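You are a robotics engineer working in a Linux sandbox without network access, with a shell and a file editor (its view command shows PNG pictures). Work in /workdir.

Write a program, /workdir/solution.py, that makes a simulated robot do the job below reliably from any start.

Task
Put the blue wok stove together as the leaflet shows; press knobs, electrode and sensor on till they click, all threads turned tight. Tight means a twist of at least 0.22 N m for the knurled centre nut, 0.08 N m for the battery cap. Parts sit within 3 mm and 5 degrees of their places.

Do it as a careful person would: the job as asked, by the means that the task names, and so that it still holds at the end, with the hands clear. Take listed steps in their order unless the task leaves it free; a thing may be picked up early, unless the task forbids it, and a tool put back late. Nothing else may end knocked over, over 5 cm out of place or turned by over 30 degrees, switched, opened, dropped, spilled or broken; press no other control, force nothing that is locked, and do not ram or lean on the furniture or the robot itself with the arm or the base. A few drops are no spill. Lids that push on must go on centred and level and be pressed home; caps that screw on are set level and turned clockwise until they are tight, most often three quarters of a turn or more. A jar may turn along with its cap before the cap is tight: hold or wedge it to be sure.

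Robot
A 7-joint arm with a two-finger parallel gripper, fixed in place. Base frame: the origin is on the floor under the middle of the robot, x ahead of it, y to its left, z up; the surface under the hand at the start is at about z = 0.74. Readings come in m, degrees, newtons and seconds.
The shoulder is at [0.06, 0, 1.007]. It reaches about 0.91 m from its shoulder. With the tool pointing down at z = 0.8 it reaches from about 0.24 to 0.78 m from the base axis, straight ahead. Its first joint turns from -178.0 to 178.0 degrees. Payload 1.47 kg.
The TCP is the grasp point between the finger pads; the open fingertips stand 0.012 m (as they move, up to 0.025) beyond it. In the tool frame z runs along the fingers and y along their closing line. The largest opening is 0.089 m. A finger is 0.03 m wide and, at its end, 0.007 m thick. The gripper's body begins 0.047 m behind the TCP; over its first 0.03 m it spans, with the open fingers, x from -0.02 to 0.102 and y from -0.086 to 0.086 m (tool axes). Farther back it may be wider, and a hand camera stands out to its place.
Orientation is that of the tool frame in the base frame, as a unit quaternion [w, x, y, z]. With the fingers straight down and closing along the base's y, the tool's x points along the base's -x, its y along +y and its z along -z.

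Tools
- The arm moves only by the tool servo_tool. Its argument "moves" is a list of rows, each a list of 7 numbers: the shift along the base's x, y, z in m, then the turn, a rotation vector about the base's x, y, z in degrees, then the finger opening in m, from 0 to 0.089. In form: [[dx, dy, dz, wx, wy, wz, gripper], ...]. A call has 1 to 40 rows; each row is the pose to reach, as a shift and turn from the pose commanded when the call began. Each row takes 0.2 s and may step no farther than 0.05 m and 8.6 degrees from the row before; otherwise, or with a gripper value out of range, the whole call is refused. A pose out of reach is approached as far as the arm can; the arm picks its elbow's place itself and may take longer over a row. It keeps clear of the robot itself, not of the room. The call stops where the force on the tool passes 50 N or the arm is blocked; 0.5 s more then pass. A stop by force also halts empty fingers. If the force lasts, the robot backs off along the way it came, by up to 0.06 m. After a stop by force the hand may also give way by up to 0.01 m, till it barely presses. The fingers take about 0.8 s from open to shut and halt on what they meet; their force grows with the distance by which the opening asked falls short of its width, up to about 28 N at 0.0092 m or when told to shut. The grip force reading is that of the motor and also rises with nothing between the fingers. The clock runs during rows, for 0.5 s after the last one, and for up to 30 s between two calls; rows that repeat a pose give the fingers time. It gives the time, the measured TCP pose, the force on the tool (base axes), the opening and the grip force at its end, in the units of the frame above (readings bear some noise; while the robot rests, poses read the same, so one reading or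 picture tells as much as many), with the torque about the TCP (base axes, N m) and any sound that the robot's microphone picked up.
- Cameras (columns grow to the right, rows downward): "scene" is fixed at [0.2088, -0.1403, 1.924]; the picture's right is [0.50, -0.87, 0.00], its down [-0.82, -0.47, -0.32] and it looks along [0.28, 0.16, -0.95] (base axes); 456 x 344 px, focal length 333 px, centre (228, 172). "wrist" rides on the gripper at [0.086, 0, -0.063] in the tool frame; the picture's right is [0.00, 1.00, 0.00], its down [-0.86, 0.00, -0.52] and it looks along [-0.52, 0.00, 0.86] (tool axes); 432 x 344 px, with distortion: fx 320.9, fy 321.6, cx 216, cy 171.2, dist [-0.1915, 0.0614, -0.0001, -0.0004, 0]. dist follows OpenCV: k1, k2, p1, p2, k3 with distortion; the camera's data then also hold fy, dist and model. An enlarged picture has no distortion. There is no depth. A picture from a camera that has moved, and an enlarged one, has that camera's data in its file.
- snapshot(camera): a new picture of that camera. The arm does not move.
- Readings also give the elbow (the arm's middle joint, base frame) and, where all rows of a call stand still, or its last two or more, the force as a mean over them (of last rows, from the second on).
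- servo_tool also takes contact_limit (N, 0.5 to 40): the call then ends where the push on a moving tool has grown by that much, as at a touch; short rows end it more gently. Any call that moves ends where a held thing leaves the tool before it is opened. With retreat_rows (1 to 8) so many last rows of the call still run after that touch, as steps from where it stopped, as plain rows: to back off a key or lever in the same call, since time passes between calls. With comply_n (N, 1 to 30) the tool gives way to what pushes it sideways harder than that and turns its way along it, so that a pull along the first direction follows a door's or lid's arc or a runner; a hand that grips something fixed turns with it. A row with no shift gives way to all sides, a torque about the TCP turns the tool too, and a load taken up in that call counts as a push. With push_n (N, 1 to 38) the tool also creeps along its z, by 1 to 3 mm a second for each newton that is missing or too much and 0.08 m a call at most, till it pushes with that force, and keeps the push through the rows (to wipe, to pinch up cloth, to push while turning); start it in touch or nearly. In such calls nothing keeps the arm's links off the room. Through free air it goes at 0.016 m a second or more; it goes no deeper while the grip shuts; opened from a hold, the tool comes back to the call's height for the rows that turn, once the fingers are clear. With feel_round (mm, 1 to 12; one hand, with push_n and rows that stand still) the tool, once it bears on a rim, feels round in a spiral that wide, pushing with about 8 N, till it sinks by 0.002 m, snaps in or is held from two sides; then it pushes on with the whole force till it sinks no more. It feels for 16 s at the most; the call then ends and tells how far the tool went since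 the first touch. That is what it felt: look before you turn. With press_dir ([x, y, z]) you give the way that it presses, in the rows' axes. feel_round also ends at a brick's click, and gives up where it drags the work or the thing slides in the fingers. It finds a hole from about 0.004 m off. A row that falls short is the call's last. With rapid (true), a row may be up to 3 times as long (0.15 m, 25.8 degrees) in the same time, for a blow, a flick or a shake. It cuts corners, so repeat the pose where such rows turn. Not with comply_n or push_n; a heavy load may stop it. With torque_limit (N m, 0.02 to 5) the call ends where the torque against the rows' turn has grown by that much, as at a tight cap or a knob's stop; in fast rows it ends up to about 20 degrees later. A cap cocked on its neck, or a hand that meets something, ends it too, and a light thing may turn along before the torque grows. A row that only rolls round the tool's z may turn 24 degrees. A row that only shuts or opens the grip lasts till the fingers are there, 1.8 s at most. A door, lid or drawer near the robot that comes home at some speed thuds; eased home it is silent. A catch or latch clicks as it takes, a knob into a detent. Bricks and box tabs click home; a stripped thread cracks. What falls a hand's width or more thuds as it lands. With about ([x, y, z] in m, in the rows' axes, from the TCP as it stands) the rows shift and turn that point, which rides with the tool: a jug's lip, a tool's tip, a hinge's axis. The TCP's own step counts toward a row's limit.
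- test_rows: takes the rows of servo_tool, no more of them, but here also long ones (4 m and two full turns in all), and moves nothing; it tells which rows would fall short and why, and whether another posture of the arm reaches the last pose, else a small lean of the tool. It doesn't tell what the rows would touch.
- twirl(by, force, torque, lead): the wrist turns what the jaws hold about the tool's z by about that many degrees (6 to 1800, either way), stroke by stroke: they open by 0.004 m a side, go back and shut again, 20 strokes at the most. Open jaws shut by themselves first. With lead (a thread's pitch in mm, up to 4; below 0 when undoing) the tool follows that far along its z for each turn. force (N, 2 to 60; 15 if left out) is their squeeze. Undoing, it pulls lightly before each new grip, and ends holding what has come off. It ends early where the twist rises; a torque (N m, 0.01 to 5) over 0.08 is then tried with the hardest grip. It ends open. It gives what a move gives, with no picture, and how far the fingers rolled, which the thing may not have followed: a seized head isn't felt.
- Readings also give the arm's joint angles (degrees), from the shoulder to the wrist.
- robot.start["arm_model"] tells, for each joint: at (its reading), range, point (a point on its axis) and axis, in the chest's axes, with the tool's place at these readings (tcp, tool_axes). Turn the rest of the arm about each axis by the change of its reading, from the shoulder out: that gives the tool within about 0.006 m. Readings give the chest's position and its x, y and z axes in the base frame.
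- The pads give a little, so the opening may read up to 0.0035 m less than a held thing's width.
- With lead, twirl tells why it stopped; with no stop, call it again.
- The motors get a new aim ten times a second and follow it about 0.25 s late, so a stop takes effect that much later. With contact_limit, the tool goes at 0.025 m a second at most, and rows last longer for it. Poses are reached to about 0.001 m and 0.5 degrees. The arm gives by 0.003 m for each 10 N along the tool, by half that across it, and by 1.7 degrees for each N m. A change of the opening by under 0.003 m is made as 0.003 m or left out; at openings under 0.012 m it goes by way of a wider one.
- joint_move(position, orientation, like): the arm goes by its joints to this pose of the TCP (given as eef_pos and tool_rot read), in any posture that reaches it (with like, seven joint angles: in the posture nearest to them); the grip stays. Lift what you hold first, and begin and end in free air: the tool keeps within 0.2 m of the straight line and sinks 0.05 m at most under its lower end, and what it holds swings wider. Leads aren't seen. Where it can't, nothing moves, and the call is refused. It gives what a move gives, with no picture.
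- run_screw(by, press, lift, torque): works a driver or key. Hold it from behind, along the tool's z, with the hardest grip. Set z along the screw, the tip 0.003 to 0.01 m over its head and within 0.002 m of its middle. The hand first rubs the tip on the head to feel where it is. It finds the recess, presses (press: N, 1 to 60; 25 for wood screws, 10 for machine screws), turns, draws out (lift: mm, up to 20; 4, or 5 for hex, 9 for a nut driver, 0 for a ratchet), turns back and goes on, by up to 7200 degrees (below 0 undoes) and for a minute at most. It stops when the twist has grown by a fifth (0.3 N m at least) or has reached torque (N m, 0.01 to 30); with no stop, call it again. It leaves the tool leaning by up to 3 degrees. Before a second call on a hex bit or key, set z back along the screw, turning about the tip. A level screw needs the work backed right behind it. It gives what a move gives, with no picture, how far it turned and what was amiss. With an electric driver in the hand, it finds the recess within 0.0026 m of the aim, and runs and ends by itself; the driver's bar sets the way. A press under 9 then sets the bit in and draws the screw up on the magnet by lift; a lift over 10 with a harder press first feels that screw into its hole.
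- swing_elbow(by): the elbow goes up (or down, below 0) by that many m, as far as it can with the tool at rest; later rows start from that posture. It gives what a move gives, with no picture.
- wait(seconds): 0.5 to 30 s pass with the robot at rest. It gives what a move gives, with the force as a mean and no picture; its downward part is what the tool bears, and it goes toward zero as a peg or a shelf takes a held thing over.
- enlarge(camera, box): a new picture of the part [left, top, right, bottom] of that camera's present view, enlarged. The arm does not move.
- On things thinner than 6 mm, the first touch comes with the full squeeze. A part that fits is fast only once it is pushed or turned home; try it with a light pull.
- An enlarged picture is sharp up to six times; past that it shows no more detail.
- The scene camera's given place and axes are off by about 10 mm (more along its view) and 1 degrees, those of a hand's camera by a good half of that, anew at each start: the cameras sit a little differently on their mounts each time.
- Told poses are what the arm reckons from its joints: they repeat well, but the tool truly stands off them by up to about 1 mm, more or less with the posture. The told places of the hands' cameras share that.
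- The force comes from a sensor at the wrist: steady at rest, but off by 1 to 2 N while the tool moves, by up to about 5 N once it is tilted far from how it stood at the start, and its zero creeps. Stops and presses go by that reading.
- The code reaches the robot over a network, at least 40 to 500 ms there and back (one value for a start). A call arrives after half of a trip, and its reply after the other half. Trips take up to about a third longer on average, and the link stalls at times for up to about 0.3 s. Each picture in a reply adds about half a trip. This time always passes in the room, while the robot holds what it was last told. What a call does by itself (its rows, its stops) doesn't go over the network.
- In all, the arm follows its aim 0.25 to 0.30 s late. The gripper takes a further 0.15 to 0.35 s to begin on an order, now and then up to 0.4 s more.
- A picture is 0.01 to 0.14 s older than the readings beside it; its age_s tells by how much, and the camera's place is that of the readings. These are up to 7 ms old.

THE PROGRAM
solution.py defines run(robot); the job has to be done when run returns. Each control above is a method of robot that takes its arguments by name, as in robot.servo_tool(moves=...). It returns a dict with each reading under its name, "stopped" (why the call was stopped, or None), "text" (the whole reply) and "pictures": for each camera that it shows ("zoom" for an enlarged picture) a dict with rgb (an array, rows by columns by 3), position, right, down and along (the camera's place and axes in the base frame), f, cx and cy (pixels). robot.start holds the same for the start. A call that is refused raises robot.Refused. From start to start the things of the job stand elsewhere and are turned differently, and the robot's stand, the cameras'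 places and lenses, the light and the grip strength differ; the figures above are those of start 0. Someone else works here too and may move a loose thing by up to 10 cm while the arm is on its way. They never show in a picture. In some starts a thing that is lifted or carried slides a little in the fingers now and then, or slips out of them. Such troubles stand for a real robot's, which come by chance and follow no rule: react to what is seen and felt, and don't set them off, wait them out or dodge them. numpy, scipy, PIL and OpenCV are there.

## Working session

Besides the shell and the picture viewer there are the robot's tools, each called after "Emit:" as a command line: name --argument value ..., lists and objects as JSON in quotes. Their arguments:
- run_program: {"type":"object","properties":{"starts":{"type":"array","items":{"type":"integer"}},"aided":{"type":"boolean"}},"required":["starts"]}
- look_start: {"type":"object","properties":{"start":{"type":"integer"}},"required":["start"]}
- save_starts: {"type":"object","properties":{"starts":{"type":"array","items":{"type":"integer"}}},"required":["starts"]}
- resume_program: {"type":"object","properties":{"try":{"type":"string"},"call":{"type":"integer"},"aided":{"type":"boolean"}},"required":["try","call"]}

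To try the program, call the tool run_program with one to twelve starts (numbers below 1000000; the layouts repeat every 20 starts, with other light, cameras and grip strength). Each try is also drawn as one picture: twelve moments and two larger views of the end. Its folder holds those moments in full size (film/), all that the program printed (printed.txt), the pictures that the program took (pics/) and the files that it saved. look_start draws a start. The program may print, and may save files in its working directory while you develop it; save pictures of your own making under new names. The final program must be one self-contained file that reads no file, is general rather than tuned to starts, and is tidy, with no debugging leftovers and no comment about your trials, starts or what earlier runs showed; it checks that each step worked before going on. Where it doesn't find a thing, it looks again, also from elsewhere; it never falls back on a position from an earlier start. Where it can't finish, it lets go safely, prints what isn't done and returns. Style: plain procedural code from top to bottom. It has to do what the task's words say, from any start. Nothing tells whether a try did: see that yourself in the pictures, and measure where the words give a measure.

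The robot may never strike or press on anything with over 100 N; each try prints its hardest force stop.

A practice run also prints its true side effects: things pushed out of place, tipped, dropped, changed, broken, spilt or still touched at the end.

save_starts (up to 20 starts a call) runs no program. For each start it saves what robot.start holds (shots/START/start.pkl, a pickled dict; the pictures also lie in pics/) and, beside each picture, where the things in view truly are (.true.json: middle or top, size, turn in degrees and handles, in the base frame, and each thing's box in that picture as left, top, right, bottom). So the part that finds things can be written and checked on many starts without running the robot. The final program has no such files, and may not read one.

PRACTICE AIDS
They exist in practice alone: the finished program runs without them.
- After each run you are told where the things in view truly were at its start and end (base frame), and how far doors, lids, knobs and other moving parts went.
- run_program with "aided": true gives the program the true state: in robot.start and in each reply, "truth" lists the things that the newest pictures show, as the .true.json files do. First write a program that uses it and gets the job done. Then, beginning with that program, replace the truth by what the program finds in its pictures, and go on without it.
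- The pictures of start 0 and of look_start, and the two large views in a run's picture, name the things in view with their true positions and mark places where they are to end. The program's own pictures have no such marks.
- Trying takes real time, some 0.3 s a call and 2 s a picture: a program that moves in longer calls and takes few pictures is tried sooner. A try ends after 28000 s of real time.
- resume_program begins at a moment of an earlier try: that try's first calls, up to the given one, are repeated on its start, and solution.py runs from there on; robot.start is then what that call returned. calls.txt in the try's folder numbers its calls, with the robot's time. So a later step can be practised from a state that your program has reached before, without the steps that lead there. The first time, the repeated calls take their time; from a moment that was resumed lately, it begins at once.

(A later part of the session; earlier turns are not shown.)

Emit:
run_program --starts '[12,13,15,7]' --aided true

```text
start 12: the program ran to its end; ended at 314 s after 211 calls; force stops 0; side effects: none; picture: runs/020_start12/film.png
truly, at the start (base frame, m): wok stove body middle [0.508, 0.027, 0.792], turned -89.0 degrees; drip pan middle [0.363, 0.259, 0.749], turned -87.0 degrees; air collar middle [0.54, 0.225, 0.749], turned 48.0 degrees; burner body middle [0.558, -0.182, 0.754], turned -87.0 degrees; large flame ring middle [0.39, 0.473, 0.753], turned 147.0 degrees; small flame ring middle [0.627, 0.22, 0.75], turned -74.0 degrees; burner cap middle [0.47, -0.322, 0.748], turned -100.0 degrees; wind shield middle [0.697, 0.439, 0.77], turned 46.0 degrees; igniter battery middle [0.427, -0.134, 0.765], turned 163.0 degrees; pan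 support middle [0.619, -0.301, 0.803], turned -8.0 degrees; pan support middle [0.614, -0.337, 0.803], turned -8.0 degrees; pan support middle [0.609, -0.373, 0.803], turned -8.0 degrees; pan support middle [0.604, -0.408, 0.803], turned -8.0 degrees; knurled centre nut middle [0.423, -0.181, 0.75], turned -116.0 degrees; spark electrode middle [0.383, -0.28, 0.776], turned -92.0 degrees; battery cap middle [0.353, -0.452, 0.757], turned 154.0 degrees
truly, at the end (base frame, m): wok stove body middle [0.508, 0.027, 0.792], turned -89.0 degrees; drip pan middle [0.363, 0.259, 0.749], turned -87.0 degrees; air collar middle [0.54, 0.225, 0.749], turned 39.0 degrees; burner body middle [0.558, -0.182, 0.754], turned -87.0 degrees; large flame ring middle [0.39, 0.473, 0.753], turned 147.0 degrees; small flame ring middle [0.627, 0.22, 0.75], turned -74.0 degrees; burner cap middle [0.471, -0.322, 0.748], turned -99.0 degrees; wind shield middle [0.697, 0.439, 0.77], turned 46.0 degrees; igniter battery middle [0.453, -0.118, 0.747], turned 123.0 degrees; pan support middle [0.619, -0.3, 0.803], turned -8.0 degrees; pan support middle [0.614, -0.337, 0.803], turned -8.0 degrees; pan support middle [0.609, -0.372, 0.803], turned -8.0 degrees; pan support middle [0.605, -0.408, 0.803], turned -7.0 degrees; knurled centre nut middle [0.423, -0.181, 0.75], turned -122.0 degrees; spark electrode middle [0.383, -0.28, 0.776], turned -84.0 degrees; flame sensor middle [0.381, -0.33, 0.776], turned -92.0 degrees
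collar 50 [-1. -2.  0.] 0 [0, 18]
nut 35 [-1. -1. -0.] 0 [0, 21]
battery cap 50 unseen
knob 1 50 [-0. -1.  0.] 0 [0, 22]
burner cap 35 [-0. -1.  0.] 0 [0, 16]
battery 50 [ 25.  15. -18.] 90 [-3, 17]
electrode 35 [-1. -1.  0.] 0 [8, 64]
sensor 80 [-1. -1.  0.] 0 [8, 64]
support 1 80 [-1. -1. -0.] 0 [12, 115]
support 4 35 [ 0. -2. -0.] 0 [12, 115]
support 2 120 [-1. -3. -0.] 0 [12, 115]

start 13: the program ran to its end; ended at 285 s after 196 calls; force stops 0; side effects: ws cell on the floor; picture: runs/020_start13/film.png
truly, at the start (base frame, m): wok stove body middle [0.5, 0.043, 0.792], turned -92.0 degrees; drip pan middle [0.401, 0.283, 0.749], turned -97.0 degrees; air collar middle [0.507, 0.259, 0.749], turned -89.0 degrees; burner body middle [0.565, -0.172, 0.754], turned -6.0 degrees; large flame ring middle [0.353, 0.445, 0.753], turned -81.0 degrees; small flame ring middle [0.602, 0.25, 0.75], turned -48.0 degrees; burner cap middle [0.409, -0.158, 0.748], turned 75.0 degrees; wind shield middle [0.674, 0.466, 0.77], turned -29.0 degrees; pan support middle [0.706, -0.295, 0.803], turned -31.0 degrees; pan support middle [0.687, -0.326, 0.803], turned -31.0 degrees; pan support middle [0.669, -0.357, 0.803], turned -31.0 degrees; pan support middle [0.65, -0.388, 0.803], turned -31.0 degrees; knurled centre nut middle [0.278, -0.013, 0.75], turned -73.0 degrees; spark electrode middle [0.409, -0.246, 0.776], turned -88.0 degrees; flame sensor middle [0.411, -0.296, 0.776], turned -88.0 degrees; battery cap middle [0.334, -0.307, 0.757], turned 87.0 degrees
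truly, at the end (base frame, m): wok stove body middle [0.5, 0.043, 0.792], turned -92.0 degrees; drip pan middle [0.401, 0.283, 0.749], turned -97.0 degrees; air collar middle [0.508, 0.263, 0.749], turned -101.0 degrees; burner body middle [0.565, -0.172, 0.754], turned -6.0 degrees; large flame ring middle [0.353, 0.445, 0.753], turned -81.0 degrees; small flame ring middle [0.602, 0.25, 0.75], turned -48.0 degrees; burner cap middle [0.41, -0.158, 0.748], turned 75.0 degrees; wind shield middle [0.674, 0.466, 0.77], turned -29.0 degrees; pan support middle [0.706, -0.295, 0.803], turned -31.0 degrees; pan support middle [0.687, -0.326, 0.803], turned -31.0 degrees; pan support middle [0.669, -0.356, 0.803], turned -31.0 degrees; pan support middle [0.651, -0.387, 0.803], turned -31.0 degrees; spark electrode middle [0.409, -0.246, 0.776], turned -91.0 degrees; flame sensor middle [0.41, -0.297, 0.776], turned -78.0 degrees; battery cap middle [0.334, -0.308, 0.757], turned 87.0 degrees; valve knob middle [0.323, -0.157, 0.751], turned -159.0 degrees
collar 50 [1. 5. 0.] 0 [0, 18]
nut no grasp
battery cap 35 [1. 0. 0.] 0 [0, 34]
knob 1 35 unseen
burner cap 50 [2. 2. 0.] 0 [0, 16]
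battery 120 unseen
electrode 120 [1. 1. 0.] 0 [8, 64]
sensor 35 [1. 1. 0.] 0 [8, 64]
support 1 80 [ 2.  2. -0.] 0 [12, 115]
support 4 120 [ 1.  2. -0.] 0 [12, 115]
support 2 35 [ 2.  2. -0.] 0 [12, 115]

start 15: the program ran to its end; ended at 309 s after 212 calls; force stops 0; side effects: none; picture: runs/020_start15/film.png
truly, at the start (base frame, m): wok stove body middle [0.464, 0.017, 0.792], turned -88.0 degrees; drip pan middle [0.412, 0.305, 0.749], turned -107.0 degrees; air collar middle [0.526, 0.257, 0.749], turned -4.0 degrees; burner body middle [0.544, -0.191, 0.754], turned -91.0 degrees; large flame ring middle [0.361, 0.502, 0.753], turned -37.0 degrees; small flame ring middle [0.596, 0.198, 0.75], turned 79.0 degrees; burner cap middle [0.36, -0.161, 0.748], turned -154.0 degrees; wind shield middle [0.674, 0.425, 0.77], turned -10.0 degrees; igniter battery middle [0.482, -0.404, 0.765], turned -133.0 degrees; pan support middle [0.637, -0.289, 0.803], turned 6.0 degrees; pan support middle [0.641, -0.324, 0.803], turned 6.0 degrees; pan support middle [0.645, -0.36, 0.803], turned 6.0 degrees; pan support middle [0.649, -0.396, 0.803], turned 6.0 degrees; knurled centre nut middle [0.541, -0.478, 0.75], turned -39.0 degrees; battery cap middle [0.311, -0.319, 0.757], turned -28.0 degrees; valve knob middle [0.505, -0.309, 0.751], turned 25.0 degrees
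truly, at the end (base frame, m): wok stove body middle [0.464, 0.017, 0.792], turned -88.0 degrees; drip pan middle [0.412, 0.305, 0.749], turned -107.0 degrees; air collar middle [0.527, 0.259, 0.749], turned 9.0 degrees; burner body middle [0.544, -0.191, 0.754], turned -91.0 degrees; large flame ring middle [0.361, 0.502, 0.753], turned -37.0 degrees; small flame ring middle [0.596, 0.198, 0.75], turned 79.0 degrees; burner cap middle [0.36, -0.162, 0.748], turned -147.0 degrees; wind shield middle [0.674, 0.425, 0.77], turned -10.0 degrees; igniter battery middle [0.513, -0.395, 0.747], turned -74.0 degrees; pan support middle [0.633, -0.289, 0.802], turned 6.0 degrees; pan support middle [0.641, -0.323, 0.803], turned 5.0 degrees; pan support middle [0.645, -0.36, 0.803], turned 6.0 degrees; pan support middle [0.662, -0.459, 0.749], turned 19.0 degrees; knurled centre nut middle [0.541, -0.478, 0.75], turned -36.0 degrees; spark electrode middle [0.373, -0.276, 0.776], turned -73.0 degrees; flame sensor middle [0.386, -0.325, 0.776], turned -59.0 degrees
collar 120 [1. 2. 0.] 0 [0, 18]
nut 50 [-0.  0. -0.] 0 [0, 21]
battery cap 50 unseen
knob 1 35 [ 1. -0.  0.] 0 [0, 22]
burner cap 80 [ 1. -1.  0.] 0 [0, 16]
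battery 120 [ 31.   9. -18.] 90 [-3, 17]
electrode 120 [0. 1. 0.] 0 [8, 64]
sensor 120 [-0. -0.  0.] 0 [8, 64]
support 1 50 [-4. -2. -1.] 6 [6, 118]
support 4 120 [-4. 36. -2.] 0 [12, 115]
support 2 120 [ 0.  1. -0.] 0 [12, 115]

start 7: the program ran to its end; ended at 293 s after 209 calls; force stops 0; side effects: none; picture: runs/020_start7/film.png
truly, at the start (base frame, m): wok stove body middle [0.455, 0.032, 0.792], turned -89.0 degrees; drip pan middle [0.344, 0.257, 0.749], turned -102.0 degrees; air collar middle [0.52, 0.2, 0.749], turned 27.0 degrees; burner body middle [0.552, -0.195, 0.754], turned -78.0 degrees; large flame ring middle [0.357, 0.502, 0.753], turned -164.0 degrees; small flame ring middle [0.664, 0.215, 0.75], turned 6.0 degrees; wind shield middle [0.557, 0.417, 0.77], turned -96.0 degrees; igniter battery middle [0.712, -0.352, 0.765], turned -124.0 degrees; pan support middle [0.555, -0.35, 0.803], turned 18.0 degrees; pan support middle [0.566, -0.384, 0.803], turned 18.0 degrees; pan support middle [0.577, -0.418, 0.803], turned 18.0 degrees; pan support middle [0.589, -0.453, 0.803], turned 18.0 degrees; spark electrode middle [0.421, -0.219, 0.776], turned -94.0 degrees; flame sensor middle [0.417, -0.269, 0.776], turned -94.0 degrees; valve knob middle [0.355, -0.141, 0.751], turned 37.0 degrees; valve knob middle [0.43, -0.156, 0.751], turned -70.0 degrees
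truly, at the end (base frame, m): wok stove body middle [0.455, 0.032, 0.792], turned -89.0 degrees; drip pan middle [0.344, 0.257, 0.749], turned -102.0 degrees; air collar middle [0.52, 0.2, 0.749], turned 40.0 degrees; burner body middle [0.552, -0.195, 0.754], turned -78.0 degrees; large flame ring middle [0.357, 0.502, 0.753], turned -164.0 degrees; small flame ring middle [0.664, 0.215, 0.75], turned 6.0 degrees; burner cap middle [0.446, -0.413, 0.748], turned -136.0 degrees; wind shield middle [0.557, 0.417, 0.77], turned -96.0 degrees; igniter battery middle [0.678, -0.39, 0.747], turned 149.0 degrees; pan support middle [0.554, -0.352, 0.804], turned 18.0 degrees; pan support middle [0.566, -0.383, 0.803], turned 18.0 degrees; pan support middle [0.577, -0.417, 0.803], turned 18.0 degrees; pan support middle [0.588, -0.452, 0.803], turned 20.0 degrees; knurled centre nut middle [0.378, -0.435, 0.75], turned 118.0 degrees; spark electrode middle [0.421, -0.219, 0.776], turned -87.0 degrees; flame sensor middle [0.416, -0.268, 0.776], turned -98.0 degrees
collar 120 [0. 1. 0.] 0 [0, 18]
nut 50 [ 1.  1. -0.] 0 [0, 21]
battery cap 120 [1. 2. 0.] 0 [0, 34]
knob 1 80 [-1.  0.  0.] 0 [0, 22]
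burner cap 80 [-0.  1.  0.] 0 [0, 16]
battery 120 [-34. -37. -18.] 90 [-1, 15]
electrode 120 [1. 1. 0.] 0 [8, 64]
sensor 120 [-1.  2.  0.] 0 [8, 64]
support 1 50 [ 0. -2.  1.] 3 [12, 115]
support 4 80 [ 0.  0. -0.] 0 [12, 115]
support 2 80 [ 1. -0. -0.] 0 [12, 115]
```

```bash
cd /workdir && ls && wc -l src/*.py dev/*.py && cat dev/build.py
```

```text
dev
pics
runs
shots
solution.py
src
start0
tmp
    52 src/dbg.py
    86 src/p0_head.py
   212 src/p1_shapes.py
   379 src/p2_vision.py
   256 src/p3_motion.py
   305 src/p4_survey.py
   577 src/p5_job.py
    10 dev/build.py
    14 dev/kept.py
    60 dev/lib0.py
    10 dev/m1.py
    31 dev/m2.py
    44 dev/m3.py
    38 dev/m4.py
    24 dev/m5.py
    19 dev/m6.py
    14 dev/m7.py
    23 dev/m8.py
    65 dev/met.py
    16 dev/mont.py
    35 dev/off.py
    31 dev/plans.py
    43 dev/sum.py
  2344 total
import sys,glob,re
src=''.join(open(p).read() for p in sorted(glob.glob('/workdir/src/p[0-9]*.py')))
if len(sys.argv)>1 and sys.argv[1]=='final':
    src=''.join(l for l in src.splitlines(True) if '#DBG' not in l)
else:
    src+=open('/workdir/src/dbg.py').read()
    for extra in sys.argv[1:]: src+=open(extra).read()
src=re.sub(r'\n{4,}','\n\n\n',src)
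compile(src,'solution.py','exec')
open('/workdir/solution.py','w').write(src); print(len(src.splitlines()),'lines')
```

```bash
cd /workdir && cat src/p0_head.py src/p1_shapes.py
```

```text
"""Puts the blue wok stove together as its leaflet shows.

Everything is measured with the wrist camera, by fitting models of the parts to its pictures.
Lengths are in mm and angles in degrees; a pose is a 4 x 4 matrix in the robot's base frame.
"""
from types import SimpleNamespace

import cv2
import numpy as np
from scipy.optimize import least_squares
from scipy.spatial import cKDTree
from scipy.spatial.transform import Rotation

TABLE = 740.0


# ---------------------------------------------------------------------------------------------
# Poses
# ---------------------------------------------------------------------------------------------

def turn(vector):
    """The rotation matrix of a rotation vector."""
    return Rotation.from_rotvec(vector, degrees=True).as_matrix()


def turn_between(a, b):
    """The rotation vector that takes the axes of pose a to those of pose b."""
    return Rotation.from_matrix(b[:3, :3] @ a[:3, :3].T).as_rotvec(degrees=True)


def pose(place=(0, 0, 0), yaw=0.0, axes=np.eye(3)):
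    """A pose at a place, with the given axes turned by yaw about the vertical."""
    matrix = np.eye(4)
    matrix[:3, :3] = turn([0, 0, yaw]) @ axes
    matrix[:3, 3] = place
    return matrix


def step(change):
    """The pose that shifts by change[:3] and turns by the rotation vector change[3:]."""
    return pose(change[:3], axes=turn(change[3:]))


def raised(frame, height):
    return pose((0, 0, height)) @ frame


def inverse(frame):
    return np.linalg.inv(frame)


def apply(frame, points):
    return np.asarray(points, float) @ frame[:3, :3].T + frame[:3, 3]


def length(vectors):
    return np.linalg.norm(vectors, axis=-1)


def wrap(angle):
    return (angle + 180) % 360 - 180


def heading(vector):
    return float(np.degrees(np.arctan2(vector[1], vector[0])))


def towards(angle):
    return np.array([np.cos(np.radians(angle)), np.sin(np.radians(angle)), 0.0])


def tilt(frame):
    """The angle between a pose's z axis and the vertical."""
    return float(np.degrees(np.arccos(np.clip(frame[2, 2], -1, 1))))


def grid(*ranges):
    """Every combination of the given values, one to a row."""
    return np.stack(np.meshgrid(*ranges, indexing="ij"), -1).reshape(-1, len(ranges)).astype(float)


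def spread(half, spacing):
    """Evenly spaced values from -half to half, with zero among them."""
    count = int(round(half / spacing))
    return np.arange(-count, count + 1) * spacing


# ---------------------------------------------------------------------------------------------
# Shapes: every thing is made of turned and extruded solids
# ---------------------------------------------------------------------------------------------

WOOD, BLUE, BRASS, BRIGHT, GREY, BLACK, RED, ORANGE, GREEN, PINE = range(10)
MIRROR = -1
CELLS_PER_MM = 4
FLAT = np.array([[1.0, 0, 0], [0, 0, -1], [0, 1, 0]])


def section_map(outline):
    """A bitmap of what lies well inside an outline, and the place of its first cell."""
    corner = outline.min(0) - 1
    cells = (outline - corner) * CELLS_PER_MM
    bitmap = np.zeros(np.ceil(cells.max(0)[::-1]).astype(int) + 5, np.uint8)
    cv2.fillPoly(bitmap, [np.round(cells).astype(np.int32)], 1)
    return cv2.erode(bitmap, np.ones((5, 5), np.uint8)) > 0, corner


def sides_of(outline):
    """Start, end and outward normal of each side of an anticlockwise outline, and whether the
    side begins at a sharp corner."""
    ends = np.roll(outline, -1, 0)
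    along = (ends - outline) / length(ends - outline)[:, None]
    sharp = (along * np.roll(along, 1, 0)).sum(1) < np.cos(np.radians(28))
    return zip(outline, ends, along[:, ::-1] * [1, -1], sharp)


def points_between(a, b, spacing):
    count = max(1, round(float(length(b - a)) / spacing))
    return a + (b - a) * ((np.arange(count) + 0.5) / count)[:, None]


def circle(radius, height, count):
    """Points on a level circle round the z axis, and the outward direction at each."""
    out = np.array([towards(angle) for angle in (np.arange(count) + 0.5) * 360 / count])
    return out * radius + [0, 0, height], out


def turned(section, x=0.0, y=0.0):
    """A solid of revolution. Its section lists radius, height and the paint of the next side."""
    outline = np.array([corner[:2] for corner in section], float)
    edges, skin, walls = [], [], []
    for (a, b, normal, sharp), (_, _, paint) in zip(sides_of(outline), section):
        if max(a[0], b[0]) == 0:
            continue
        if sharp and a[0] > 1:
            points, out = circle(a[0], a[1], max(12, round(8 * a[0] ** 0.5)))
            edges += [[*p, -o[1], o[0], 0] for p, o in zip(points, out)]
        if normal[0] > 0.5:
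            walls += [[*p, *normal] for p in points_between(a, b, 2.5)]
        for radius, height in points_between(a, b, 6):
            points, out = circle(radius, height, max(8, round(radius * 0.8)))
            skin += [[*p, *(o[:2] * normal[0]), normal[1], paint] for p, o in zip(points, out)]
    return solid(pose((x, y, 0)), outline, None, edges, skin, walls)


def extruded(outline, thickness, paint, frame=np.eye(4), crisp=True):
    """A plate whose outline lies in the x-z plane of a frame; soft edges are not modelled."""
    outline = np.array(outline, float)
    half = thickness / 2
    edges, skin = [], []
    for a, b, normal, sharp in sides_of(outline):
        across = points_between(np.array([-half]), np.array([half]), 5)[:, 0]
        edges += [[u, y, v, -normal[1], 0, normal[0]]
                  for u, v in points_between(a, b, 3) for y in (-half, half)]
        edges += [[a[0], y, a[1], 0, 1, 0] for y in across if sharp]
        skin += [[u, y, v, normal[0], 0, normal[1], paint]
                 for u, v in points_between(a, b, 6) for y in across]
    spacing = 5 if np.ptp(outline, axis=0).max() < 120 else 10
    for u, v in grid(*[np.arange(low + spacing / 2, high, spacing)
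                       for low, high in zip(outline.min(0), outline.max(0))]):
        if cv2.pointPolygonTest(outline.astype(np.float32), (u, v), True) > 1.5:
            skin += [[u, side * half, v, 0, side, 0, paint] for side in (-1, 1)]
    return solid(frame, outline, half, edges if crisp else [], skin, [])


def solid(frame, outline, half, edges, skin, walls):
    bitmap, corner = section_map(outline)
    edges, skin = np.reshape(edges, (-1, 6)), np.reshape(skin, (-1, 7))
    for rows in (edges, skin):
        rows[:, :3], rows[:, 3:6] = apply(frame, rows[:, :3]), rows[:, 3:6] @ frame[:3, :3].T
    middle = (skin[:, :3].min(0) + skin[:, :3].max(0)) / 2
    return SimpleNamespace(frame=frame, bitmap=bitmap, corner=corner, half=half, edges=edges,
                           skin=skin, walls=np.reshape(walls, (-1, 4)), middle=middle,
                           radius=length(skin[:, :3] - middle).max() + 4)


def slab(x, y, z, paint, frame=np.eye(4), crisp=True, rounding=0.0):
    """A level block that spans the given ranges, with its upright corners rounded."""
    outline = [(cx + rounding * towards(angle)[0], cy + rounding * towards(angle)[1])
               for quarter, (cx, cy) in enumerate([
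                   (x[1] - rounding, -y[0] - rounding), (x[0] + rounding, -y[0] - rounding),
                   (x[0] + rounding, -y[1] + rounding), (x[1] - rounding, -y[1] + rounding)])
               for angle in 90 * quarter + np.linspace(0, 90, 5 if rounding else 1)]
    return extruded(outline, z[1] - z[0], paint, frame @ pose((0, 0, np.mean(z)), axes=FLAT), crisp)


def shape(*solids):
    """A thing made of solids, without the edges and skin that lie inside one of them."""
    edges = np.vstack([s.edges for s in solids])
    skin = np.vstack([s.skin for s in solids])
    covered = np.zeros(len(skin), bool)
    for s in solids:
        covered |= inside(s, skin[:, :3] + skin[:, 3:6])
    skin = skin[~covered]
    hull = np.vstack([skin[:, :3], edges[:, :3]])
    return SimpleNamespace(solids=solids, edges=edges, skin=skin, hull=hull,
                           middle=(hull.min(0) + hull.max(0)) / 2, height=hull[:, 2].max(),
                           radius=length(hull[:, :2]).max())


def inside(body, points):
    """Which of the points, given in the frame of its thing, lie inside a solid."""
    x, y, z = np.moveaxis(apply(inverse(body.frame), points), -1, 0)
    u = np.hypot(x, y) if body.half is None else x
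    rows, columns = body.bitmap.shape
    hit = body.bitmap[
        np.clip(np.round((z - body.corner[1]) * CELLS_PER_MM), 0, rows - 1).astype(int),
        np.clip(np.round((u - body.corner[0]) * CELLS_PER_MM), 0, columns - 1).astype(int)]
    return hit if body.half is None else hit & (np.abs(y) < body.half - 0.4)


def probe_shape(paint):
    return shape(turned([(0, 0, MIRROR), (3, 0, MIRROR), (3, 11, paint), (6.5, 11, paint),
                         (6.5, 42, paint), (4, 46, MIRROR), (1.5, 46, MIRROR), (1.5, 56, MIRROR),
                         (0, 56, MIRROR)]))


def ring_shape(inner, outer, height, chamfer):
    return shape(turned([(inner, 0, BRASS), (outer, 0, MIRROR), (outer, height - chamfer, BRASS),
                         (outer - chamfer, height, BRASS), (inner, height, MIRROR)]))


SOCKETS = {"electrode": (0, 78), "sensor": (0, -78)}
VALVES = [(-155, 85), (-155, 29), (-155, -27)]
TUBE = (-155, -86)
SLOTS = [pose(114 * towards(angle), angle) for angle in (45, -45, 135, -135)]


def stove_shape():
    """The stove's origin is on the table under its stud; x points to its back."""
    solids = [
        slab((-187, 120), (-120, 120), (0, 40), BLUE, crisp=False, rounding=22),
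        turned([(0, 39, BLACK), (92.7, 39, BLACK), (92.7, 45.5, BLACK), (0, 45.5, BLACK)]),
        turned([(0, 44, MIRROR), (8, 44, MIRROR), (8, 90, MIRROR), (6, 93, MIRROR),
                (6, 101, MIRROR), (5, 103.4, BRASS), (0, 103.4, BRASS)]),
        turned([(8.75, 39, BLACK), (10.85, 39, BLACK), (10.85, 72, BLACK), (8.75, 72, BLACK)],
               *TUBE)]
    for (x, y), paint in zip(SOCKETS.values(), (BRIGHT, ORANGE)):
        solids.append(turned([(4.1, 44, paint), (9, 44, paint), (9, 63.5, paint),
                              (4.1, 63.5, MIRROR)], x, y))
    for x, y in VALVES:
        solids.append(turned([(0, 39, MIRROR), (9, 39, MIRROR), (9, 46, BRASS), (3, 46, MIRROR),
                              (3, 58, MIRROR), (2, 60, BRASS), (0, 60, BRASS)], x, y))
    for slot in SLOTS:
        block = slab((-14.7, 14.7), (-7.7, 7.7), (39, 66), BLUE, slot)
        mouth = slab((-12.1, 12.1), (-5.05, 5.05), (65, 66), BLUE, slot).edges
        block.edges = np.vstack([block.edges, mouth[mouth[:, 2] > 65.9]])
        block.skin[block.skin[:, 5] > 0.5, 6] = MIRROR
        solids.append(block)
    return shape(*solids)


def leaflet_shape():
    """A folded card; its origin is the middle of its front foot and x points to its back."""
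    outline = [(-212, 0), (212, 0), (212, 315), (-212, 315)]
    front = extruded(outline, 1, BRIGHT, step([0, 0, 0, 0, 30, 0]) @ pose(yaw=90))
    front.skin[front.skin[:, 2] > 70, 6] = MIRROR
    back = extruded(outline, 1, MIRROR, step([315, 0, 0, 0, -30, 0]) @ pose(yaw=90), crisp=False)
    return shape(front, back)


RACK_PLACES = [pose((0, y, 12)) for y in (-54, -18, 18, 54)]
HOLDER_PLACES = [pose((x, 0, 8)) for x in (-50, 0, 50)]

SHAPES = {
    "stove": stove_shape(),
    "pan": shape(turned([(8.75, 0, BRIGHT), (65.8, 0, MIRROR), (65.8, 17.6, BRIGHT),
                         (62.3, 18, MIRROR), (62.3, 3.2, BRIGHT), (8.75, 3.2, MIRROR)])),
    "collar": shape(turned([(10.25, 0, BRIGHT), (15, 0, MIRROR), (15, 17.1, BRIGHT),
                            (14.2, 18, BRIGHT), (10.25, 18, MIRROR)])),
    "burner": shape(turned([(8.5, 0, GREY), (60.75, 0, GREY), (60.75, 11, GREY), (45.5, 11, GREY),
                            (45.5, 15, GREY), (17.75, 15, GREY), (17.75, 27.7, GREY),
                            (8.5, 28, MIRROR)])),
    "nut": shape(turned([(0, 0, BRASS), (16.8, 0, MIRROR), (16.8, 13, BRASS), (16.25, 14, BRASS),
                         (11, 14, MIRROR), (11, 19.5, BRASS), (9.5, 21, BRASS), (0, 21, BRASS)])),
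    "small ring": ring_shape(19, 28, 20, 0.8),
    "large ring": ring_shape(47, 61, 26, 0.8),
    "burner cap": shape(turned([(0, 0, BLACK), (21, 0, BLACK), (21, 13, BLACK), (12, 15, BLACK),
                                (0, 16, BLACK)])),
    "electrode": probe_shape(BRIGHT),
    "sensor": probe_shape(ORANGE),
    "shield": shape(turned([(93.5, 0, BLUE), (97.6, 0, BLUE), (97.6, 59.7, BLUE),
                            (93.5, 60, BLUE)])),
    "support": shape(extruded([(-10, 0), (10, 0), (10, 77.5), (27, 95.5), (27, 101), (24, 102.7),
                               (10, 100), (-10, 98), (-57.5, 88.5), (-60.5, 86), (-60.5, 82.7),
                               (-57.5, 80.7), (-10, 78.5)], 6, BLACK)),
    "battery": shape(turned([(0, 0, BRIGHT), (7.2, 0, GREEN), (7.2, 34, MIRROR), (7.2, 49, BRIGHT),
                             (0, 50, BRIGHT)])),
    "battery cap": shape(turned([(0, 0, BLACK), (14.8, 0, BLACK), (14.8, 31, BLACK),
                                 (11, 34, BLACK), (0, 34, BLACK)])),
    "knob": shape(turned([(0, 0, RED), (16.7, 0, RED), (16.7, 18.5, RED), (16, 19.7, RED),
                          (8, 21.5, RED), (0, 22, RED)])),
    "leaflet": leaflet_shape(),
    "holder": shape(slab((-71, 71), (-21.5, 21.5), (0, 19), PINE, rounding=5)),
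    "rack": shape(slab((-71, 27), (-67, 67), (0, 12), PINE),
                  *[slab((-14.7, 14.7), (-7.7, 7.7), (-1, 22), PINE, place, crisp=False)
                    for place in RACK_PLACES]),
}
```

```bash
cd /workdir && cat src/p2_vision.py
```

```text
# ---------------------------------------------------------------------------------------------
# The hand, as a few boxes in the tool frame
# ---------------------------------------------------------------------------------------------

CAMERA_MOUNT = pose((86.17, 0, -63.18),
                    axes=np.array([[0, -0.85582, -0.51728], [1, 0, 0], [0, -0.51728, 0.85582]]))


def fingertips(opening):
    """How far the fingertips stand beyond the TCP."""
    return float(np.sqrt(55 ** 2 - (opening / 2 - 8.95) ** 2) - 30.04)


def finger_boxes(opening):
    """The low and high corners of the boxes that hold the two fingers."""
    tip, gap = fingertips(opening), opening / 2
    one = np.array([[[-16, gap, tip - 41], [16, gap + 7, tip]],
                    [[-9, gap, tip - 41], [9, gap + 14, tip - 6]],
                    [[-15, gap, tip - 71], [15, gap + 16, tip - 41]],
                    [[-8, gap, tip - 85], [8, gap + 45, tip - 50]]])
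    other = one.copy()
    other[:, :, 1] = -one[:, ::-1, 1]
    return np.vstack([one, other])


BODY_BOXES = np.array([[[-24, -56, -100], [24, 56, -47]],
                       [[-40, -56, -260], [40, 56, -100]],
                       [[-56, -19, -126], [0, 19, -82]],
                       [[0, -22, -130], [106, 22, -60]]], float)


# ---------------------------------------------------------------------------------------------
# Pictures: what is seen of a thing, how well that agrees with a picture, and the best pose
# ---------------------------------------------------------------------------------------------

# Each paint's range of brightness, warmth and yellowness, measured from the table's wood.
PAINT_RANGES = np.array([
    [[-0.70, 0.40], [-0.15, 0.11], [-0.06, 0.05]],
    [[-1.50, 0.90], [-2.00, -0.40], [-0.10, 0.90]],
    [[-0.35, 0.90], [-0.22, 0.35], [0.07, 0.35]],
    [[0.08, 2.00], [-0.36, -0.12], [-0.05, 0.09]],
    [[-0.75, 0.50], [-0.36, -0.16], [-0.05, 0.06]],
    [[-3.00, 0.08], [-0.36, -0.11], [-0.06, 0.09]],
    [[-1.60, 0.60], [-0.10, 0.60], [-0.90, -0.12]],
    [[-1.60, 0.50], [0.13, 1.00], [-0.16, 0.16]],
    [[-1.60, -0.20], [-0.40, 0.15], [0.16, 0.90]],
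    [[-0.80, 0.70], [-0.18, 0.22], [0.05, 0.26]]], np.float32)
PAINT_SOFTNESS = np.array([0.25, 0.06, 0.04], np.float32)


def tints(rgb):
    """Brightness, warmth and yellowness of colours."""
    red, green, blue = np.moveaxis(np.log(np.asarray(rgb, np.float32) + 8), -1, 0)
    return np.stack([(red + green + blue) / 3, (red - blue) / 2, green - (red + blue) / 2], -1)


def wood_tint(pictures):
    """The usual tint of the table top in some pictures of it."""
    values = np.vstack([tints(cv2.blur(p["rgb"], (5, 5))[::4, ::4]).reshape(-1, 3) for p in pictures])
    brown = (values[:, 1] > 0.14) & (values[:, 1] < 0.45) & (np.abs(values[:, 2]) < 0.08)
    return np.median(values[brown & (values[:, 0] > 4.2)], 0)


def paint_odds(rgb, wood):
    """For every pixel and paint, from 0 to 255: how well the one suits the other."""
    values = tints(rgb) - wood
    odds = np.empty((len(PAINT_RANGES), *rgb.shape[:2]), np.uint8)
    for paint, (low, high) in enumerate(np.swapaxes(PAINT_RANGES, 1, 2)):
        depth = np.clip(np.minimum(values - low, high - values) / PAINT_SOFTNESS + 0.5, 0, 1)
        odds[paint] = 255 * depth[..., 0] * depth[..., 1] * depth[..., 2]
    glare = rgb[..., :2].min(-1) > 235
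    odds[BRASS, glare] = np.maximum(odds[BRASS, glare], 180)
    return odds


def told_camera(picture):
    u, _, v = np.linalg.svd(np.array([picture["right"], picture["down"], picture["along"]]).T)
    return pose(np.array(picture["position"]) * 1000, axes=u @ v)


def new_shot(picture, calibration, wood):
    """A picture made ready for measuring."""
    told = told_camera(picture)
    rgb = picture["rgb"].astype(np.float32)
    soft = cv2.GaussianBlur(rgb, (0, 0), 0.9)
    dx, dy = (cv2.Sobel(soft, cv2.CV_32F, *order) / 8 for order in ((1, 0), (0, 1)))
    xx, yy, xy = (cv2.GaussianBlur((a * b).sum(2), (0, 0), 1.0)
                  for a, b in ((dx, dx), (dy, dy), (dx, dy)))
    noise = float(np.sqrt(np.percentile(xx + yy, 30)))
    grain = np.dstack([xx - yy, 2 * xy]) / (xx + yy + (2.5 + 2 * noise) ** 2)[..., None]
    return SimpleNamespace(told=told, camera=told @ calibration, f=picture["f"], soft=soft,
                           centre=np.array([picture["cx"], picture["cy"]]) - 0.5, grain=grain,
                           size=np.array(rgb.shape[1::-1]), noise=noise,
                           paints=paint_odds(soft, wood), hand=told @ inverse(CAMERA_MOUNT),
                           opening=picture.get("opening"))


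def project(shot, points):
    seen = apply(inverse(shot.camera), points)
    return seen[..., :2] / np.maximum(seen[..., 2:], 1) * shot.f + shot.centre


def in_picture(shot, pixels, margin=3):
    return ((pixels > margin) & (pixels < shot.size - 1 - margin)).all(-1)


def sample(image, pixels):
    """The values of an image at an array (rows, columns, 2) of places."""
    places = np.clip(pixels, -10, 2000).astype(np.float32)
    return np.concatenate([cv2.remap(image, places[i:i + 30000], None, cv2.INTER_LINEAR,
                                     borderMode=cv2.BORDER_REPLICATE)
                           for i in range(0, len(places), 30000)])


def behind_fingers(shot, points):
    to_tool = inverse(shot.hand)
    eye, ends = apply(to_tool, shot.camera[:3, 3]), apply(to_tool, points)
    boxes = finger_boxes(shot.opening) + [[-1.5, -1, -1.5], [1.5, 1, 1.5]]
    rays = np.where(np.abs(ends - eye) < 1e-6, 1e-6, ends - eye)
    cuts = (boxes - eye) / rays[:, None, None]
    enter, leave = cuts.min(2).max(-1), cuts.max(2).min(-1)
    return ((enter < leave) & (enter < 1) & (leave > 0)).any(1)


def visible(shot, points, things):
    """Which of the points the picture shows, with the fingers and the things in the way."""
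    shown = in_picture(shot, project(shot, points)) & ~behind_fingers(shot, points)
    for form, frame in things:
        to_thing = inverse(frame)
        starts = apply(to_thing, points)
        rays = apply(to_thing, shot.camera[:3, 3]) - starts
        ranges = length(rays)
        rays /= ranges[:, None]
        for body in form.solids:
            nearest = ((body.middle - starts) * rays).sum(1)
            miss = length(starts + rays * np.clip(nearest, 0, ranges)[:, None] - body.middle)
            near = np.flatnonzero(shown & (miss < body.radius))
            if len(near):
                along = np.maximum(nearest[near] - body.radius, 1.2)[:, None] + np.arange(
                    0, 2 * body.radius, 1.5 if body.radius < 110 else 4)
                hit = inside(body, starts[near, None] + rays[near, None] * along[..., None])
                shown[near] = ~(hit & (along < ranges[near, None])).any(1)
    return shown


def outlines(form, eye):
    """Points and tangents where the turned walls of a thing curve away from an eye."""
    found = [np.zeros((0, 6))]
    for body in form.solids:
        radius, height, out, up = body.walls.T
        offset = eye - body.frame[:3, 3]
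        cosine = (radius - up / out * (offset[2] - height)) / max(length(offset[:2]), 1e-6)
        for side in (-1, 1):
            angle = np.arctan2(offset[1], offset[0]) + side * np.arccos(np.clip(cosine, -1, 1))
            c, s = np.cos(angle), np.sin(angle)
            points = np.c_[radius * c, radius * s, height] + body.frame[:3, 3]
            found.append(np.c_[points, -up * c, -up * s, out][np.abs(cosine) < 0.9])
    return np.vstack(found)


def seen_edges(shot, form, frame, others):
    """The edge points of a thing that a picture shows, and their normals in the picture."""
    edges = np.vstack([form.edges, outlines(form, apply(inverse(frame), shot.camera[:3, 3]))])
    points = apply(frame, edges[:, :3])
    tangents = project(shot, points + 0.1 * edges[:, 3:] @ frame[:3, :3].T) - project(shot, points)
    shown = visible(shot, points, [(form, frame), *others]) & (length(tangents) > 1e-3)
    tangents = tangents[shown] / length(tangents[shown])[:, None]
    return points[shown], tangents[:, ::-1] * [1, -1]


def seen_skin(shot, form, frame, others, most=150):
    """Some painted points of a thing that a picture shows, and their paints."""
    points, normals = apply(frame, form.skin[:, :3]), form.skin[:, 3:6] @ frame[:3, :3].T
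    rays = shot.camera[:3, 3] - points
    facing = np.flatnonzero((form.skin[:, 6] != MIRROR) & in_picture(shot, project(shot, points))
                            & ((rays * normals).sum(1) > 0.25 * length(rays)))
    facing = facing[some(len(facing), most)]
    facing = facing[visible(shot, points[facing], [(form, frame), *others])]
    return points[facing], form.skin[facing, 6].astype(int)


def some(count, most):
    """At most so many indices, spread evenly but not regularly over a range."""
    return np.sort(np.argsort(np.arange(count) * 0.6180339887 % 1)[:most])


def edge_peaks(shot, pixels, normals, reach):
    """Offsets and strengths of the picture's edges along the normals through some pixels."""
    offsets = np.arange(-reach - 1, reach + 1.01, 0.5)
    lines = pixels[:, None] + normals[:, None] * offsets[:, None]
    aside = (normals[:, ::-1] * [1.2, -1.2])[:, None]
    profile = sum(sample(shot.soft, lines + k * aside) for k in (-1, 0, 1)) / 3
    slope = length(profile[:, 2:] - profile[:, :-2])
    before, here, after = slope[:, :-2], slope[:, 1:-1], slope[:, 2:]
    bend = np.minimum(before - 2 * here + after, -1e-6)
    strength = here ** 2 / (here ** 2 + (3 + 3 * shot.noise) ** 2)
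    return (offsets[2:-2] + np.clip(0.25 * (before - after) / bend, -0.5, 0.5),
            np.where((here >= before) & (here > after), strength ** 2, 0))


def pixel_rates(shot, points, normals, frame):
    """How fast points cross their edges in a picture as they move by each step of a frame."""
    seen = apply(inverse(shot.camera), points)
    push = np.c_[normals, -(normals * seen[:, :2]).sum(1) / seen[:, 2]] * shot.f / seen[:, 2:]
    push = push @ shot.camera[:3, :3].T @ frame[:3, :3]
    return np.c_[push, np.radians(np.cross(apply(inverse(frame), points), push))]


def fit(form, frame, shots, freedom, others=(), pivot=None, reaches=(5, 3, 2), camera_freedom=0):
    """Move a thing until its edges lie on those of the pictures.

    `freedom` tells how far it may be expected to shift along and turn about the axes of `pivot`.
    With `camera_freedom` the camera is moved on its mount as well.
    """
    pivot = frame if pivot is None else pivot
    scale = np.r_[freedom, np.zeros(6) + camera_freedom]
    total = np.zeros(12)
    for reach in reaches:
        rates, offsets, strengths = [], [], []
        for shot in shots:
            points, normals = seen_edges(shot, form, frame, others)
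            if len(points):
                where, strength = edge_peaks(shot, project(shot, points), normals, reach)
                rates.append(np.c_[pixel_rates(shot, points, normals, pivot),
                                   -pixel_rates(shot, points, normals, shot.camera)] * scale)
                offsets.append(where)
                strengths.append(strength)
        if not rates:
            break
        rates, offsets, strengths = np.vstack(rates), np.vstack(offsets), np.vstack(strengths)
        change = np.zeros(12)
        for blur in np.repeat(np.geomspace(reach * 0.6, max(0.7, reach * 0.3), 4), 3):
            weights = strengths * np.exp(-0.5 * ((offsets - (rates @ change)[:, None]) / blur) ** 2)
            targets = (weights * offsets).sum(1) / (weights.sum(1) + 1e-9)
            trust = weights.sum(1) / (weights.sum(1) + 0.25) / 4
            change = np.linalg.solve((rates.T * trust) @ rates + np.eye(12),
                                     rates.T @ (trust * targets) - total)
        total += change
        moved = pivot @ step((change * scale)[:6])
        frame, pivot = moved @ inverse(pivot) @ frame, moved
        for shot in shots if np.any(camera_freedom) else ():
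            shot.camera = shot.camera @ step((change * scale)[6:])
    return frame


def agreement(form, frame, shots, others=(), shifts=np.zeros((1, 3))):
    """How well the pictures show a thing's edges and paint, from 0 to 1, for each shift of it."""
    edge_sum, paint_sum = np.zeros((2, len(shifts)))
    edge_count = paint_count = 0
    for shot in shots:
        points, normals = seen_edges(shot, form, frame, others)
        if len(points):
            chosen = some(len(points), 160)
            pixels = project(shot, points[chosen] + shifts[:, None])
            nx, ny = normals[chosen].T
            along = (sample(shot.grain, pixels) * np.c_[nx * nx - ny * ny, 2 * nx * ny]).sum(-1)
            edge_sum += (along * in_picture(shot, pixels)).mean(1) * len(points)
            edge_count += len(points)
        points, paints = seen_skin(shot, form, frame, others)
        if len(points):
            u, v = np.moveaxis(np.clip(np.round(project(shot, points + shifts[:, None])),
                                       0, shot.size - 1).astype(int), -1, 0)
            paint_sum += shot.paints[paints, v, u].sum(1) / 255
            paint_count += len(points)
    edges = np.maximum(edge_sum / (edge_count + 4), 0)
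    return edges * (0.25 + 0.75 * (paint_sum + 1) / (paint_count + 2))


def best_pose(form, frames, shots, others, shifts):
    """Of some poses, each tried with all the shifts, the one that agrees best."""
    scores = np.array([agreement(form, frame, shots, others, shifts) for frame in frames])
    which, shift = np.unravel_index(scores.argmax(), scores.shape)
    return pose(shifts[shift]) @ frames[which]


def showing(shots, form, frame):
    """Those of the pictures that have some of a thing in them."""
    points = apply(frame, form.hull[some(len(form.hull), 40)])
    return [shot for shot in shots if in_picture(shot, project(shot, points)).any()]


def settle(form, frame, shots, others, half, spacing, yaws=(0,)):
    """The best pose of a resting thing within `half` of a guess, and its agreement."""
    shots = showing(shots, form, frame)
    place = apply(frame, form.middle)
    turned_frames = [pose(place, yaw) @ pose(-place) @ frame for yaw in yaws]
    shifts = grid(spread(half, spacing), spread(half, spacing), [0])
    frame = best_pose(form, turned_frames, shots, others, shifts)
    frame = fit(form, frame, shots, (4, 4, 0, 0, 0, 3 * (len(yaws) > 1)), others,
                pose(apply(frame, form.middle)))
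    return frame, float(agreement(form, frame, shots, others)[0])


# ---------------------------------------------------------------------------------------------
# Searching the table
# ---------------------------------------------------------------------------------------------

MAP_CORNER = np.array([-600.0, -1000.0])
MAP_SPAN = np.array([1700.0, 2000.0])


def clear_of_fingers(shot):
    mask = np.ones(shot.size[::-1], np.uint8)
    for box in finger_boxes(shot.opening):
        pixels = project(shot, apply(shot.hand, grid(*box.T)))
        cv2.fillConvexPoly(mask, cv2.convexHull(np.clip(pixels, -9999, 9999).astype(np.int32)), 0)
    return mask


def paint_map(shots, paint, height, cell):
    """A map of where some picture shows a paint, if that paint lies at the given height."""
    size = tuple(int(n) for n in MAP_SPAN / cell)
    found = np.zeros(size[::-1], np.uint8)
    for shot in shots:
        corners = shot.camera[:2, 3] + grid((0, 50), (0, 50))
        pixels = project(shot, np.c_[corners, np.full(4, height)])
        warp = cv2.getPerspectiveTransform(np.float32(pixels), np.float32((corners - MAP_CORNER) / cell))
        seen = cv2.warpPerspective(shot.paints[paint] * clear_of_fingers(shot), warp, size)
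        found = np.maximum(found, seen)
    return found.astype(np.float32) / 255


def stamp(cells, size):
    """A kernel that sums a map over some offsets from its middle."""
    kernel = np.zeros((2 * size + 1, 2 * size + 1), np.float32)
    u, v = np.round(cells[:, :2]).astype(int).T + size
    np.add.at(kernel, (v, u), 1)
    return kernel


def best_matches(terms, cell, yaws, count, centre, within):
    """Level poses near a centre at which the sum of some maps' means over some points peaks."""
    size = int(max(length(points[:, :2]).max() for _, points in terms) / cell) + 2
    scores = np.array([
        sum(cv2.filter2D(found, -1, stamp(points[:, :2] @ turn([0, 0, -yaw])[:2, :2] / cell, size))
            / len(points) for found, points in terms) for yaw in yaws])
    best = cv2.GaussianBlur(scores.max(0), (0, 0), 1)
    places = np.dstack(np.indices(best.shape)[::-1]) * cell + MAP_CORNER
    best[length(places - centre[:2]) > within] = 0
    poses = []
    while len(poses) < count and best.max() > 0.3:
        v, u = np.unravel_index(best.argmax(), best.shape)
        poses.append(pose((*places[v, u], 0), yaws[scores[:, v, u].argmax()]))
        cv2.circle(best, (int(u), int(v)), min(size - 3, 16), 0, -1)
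    return poses


def likely_poses(form, rest, yaws, shots, count, centre, within):
    """Poses near a centre at which the paints suggest a thing that rests like `rest`."""
    cell = 2.0 if len(yaws) == 1 or form.radius < 65 else 4.0
    rest = pose((*-apply(rest, form.middle)[:2], 0)) @ rest
    tops = form.skin[(form.skin[:, 3:6] @ rest[2, :3] > 0.5) & (form.skin[:, 6] != MIRROR)]
    points = apply(rest, tops[:, :3])
    layers = np.c_[tops[:, 6], np.round(points[:, 2] / 12)]
    terms, own_paint = [], 0
    for layer in np.unique(layers, axis=0):
        among = (layers == layer).all(1)
        found = paint_map(shots, int(layer[0]), points[among, 2].mean(), cell) * among.mean()
        terms.append((found, points[among]))
        own_paint = own_paint + found

    hull = apply(rest, form.hull)
    size = int((length(hull[:, :2]).max() + 14) / cell)
    gaps = cv2.distanceTransform(np.uint8(stamp(hull / cell, size) == 0), cv2.DIST_L2, 5) * cell
    border = (np.argwhere((gaps > 7) & (gaps < 12))[:, ::-1] - size) * cell
    terms.append((0.4 * (paint_map(shots, WOOD, TABLE, cell) - own_paint), border))
    return [place @ rest for place in best_matches(terms, cell, yaws, count, centre, within)]


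def likely_leaflet_poses(shots, yaws, centre, within):
    """The leaflet's foot is a stretch where the wood ends at something pale."""
    wood = paint_map(shots, WOOD, TABLE, 4)
    pale = np.maximum(paint_map(shots, BRIGHT, TABLE, 4), paint_map(shots, GREY, TABLE, 4))
    terms = [(0.5 * wood, grid((-4, -8, -12, -16), spread(208, 4))),
             (0.5 * (pale - wood), grid((4, 8, 12, 16), spread(208, 4))),
             (0.3 * (wood - pale), grid((4, 8, 12), (-232, -224, 224, 232)))]
    return [raised(place, TABLE) for place in best_matches(terms, 4, yaws, 4, centre, within)]
```

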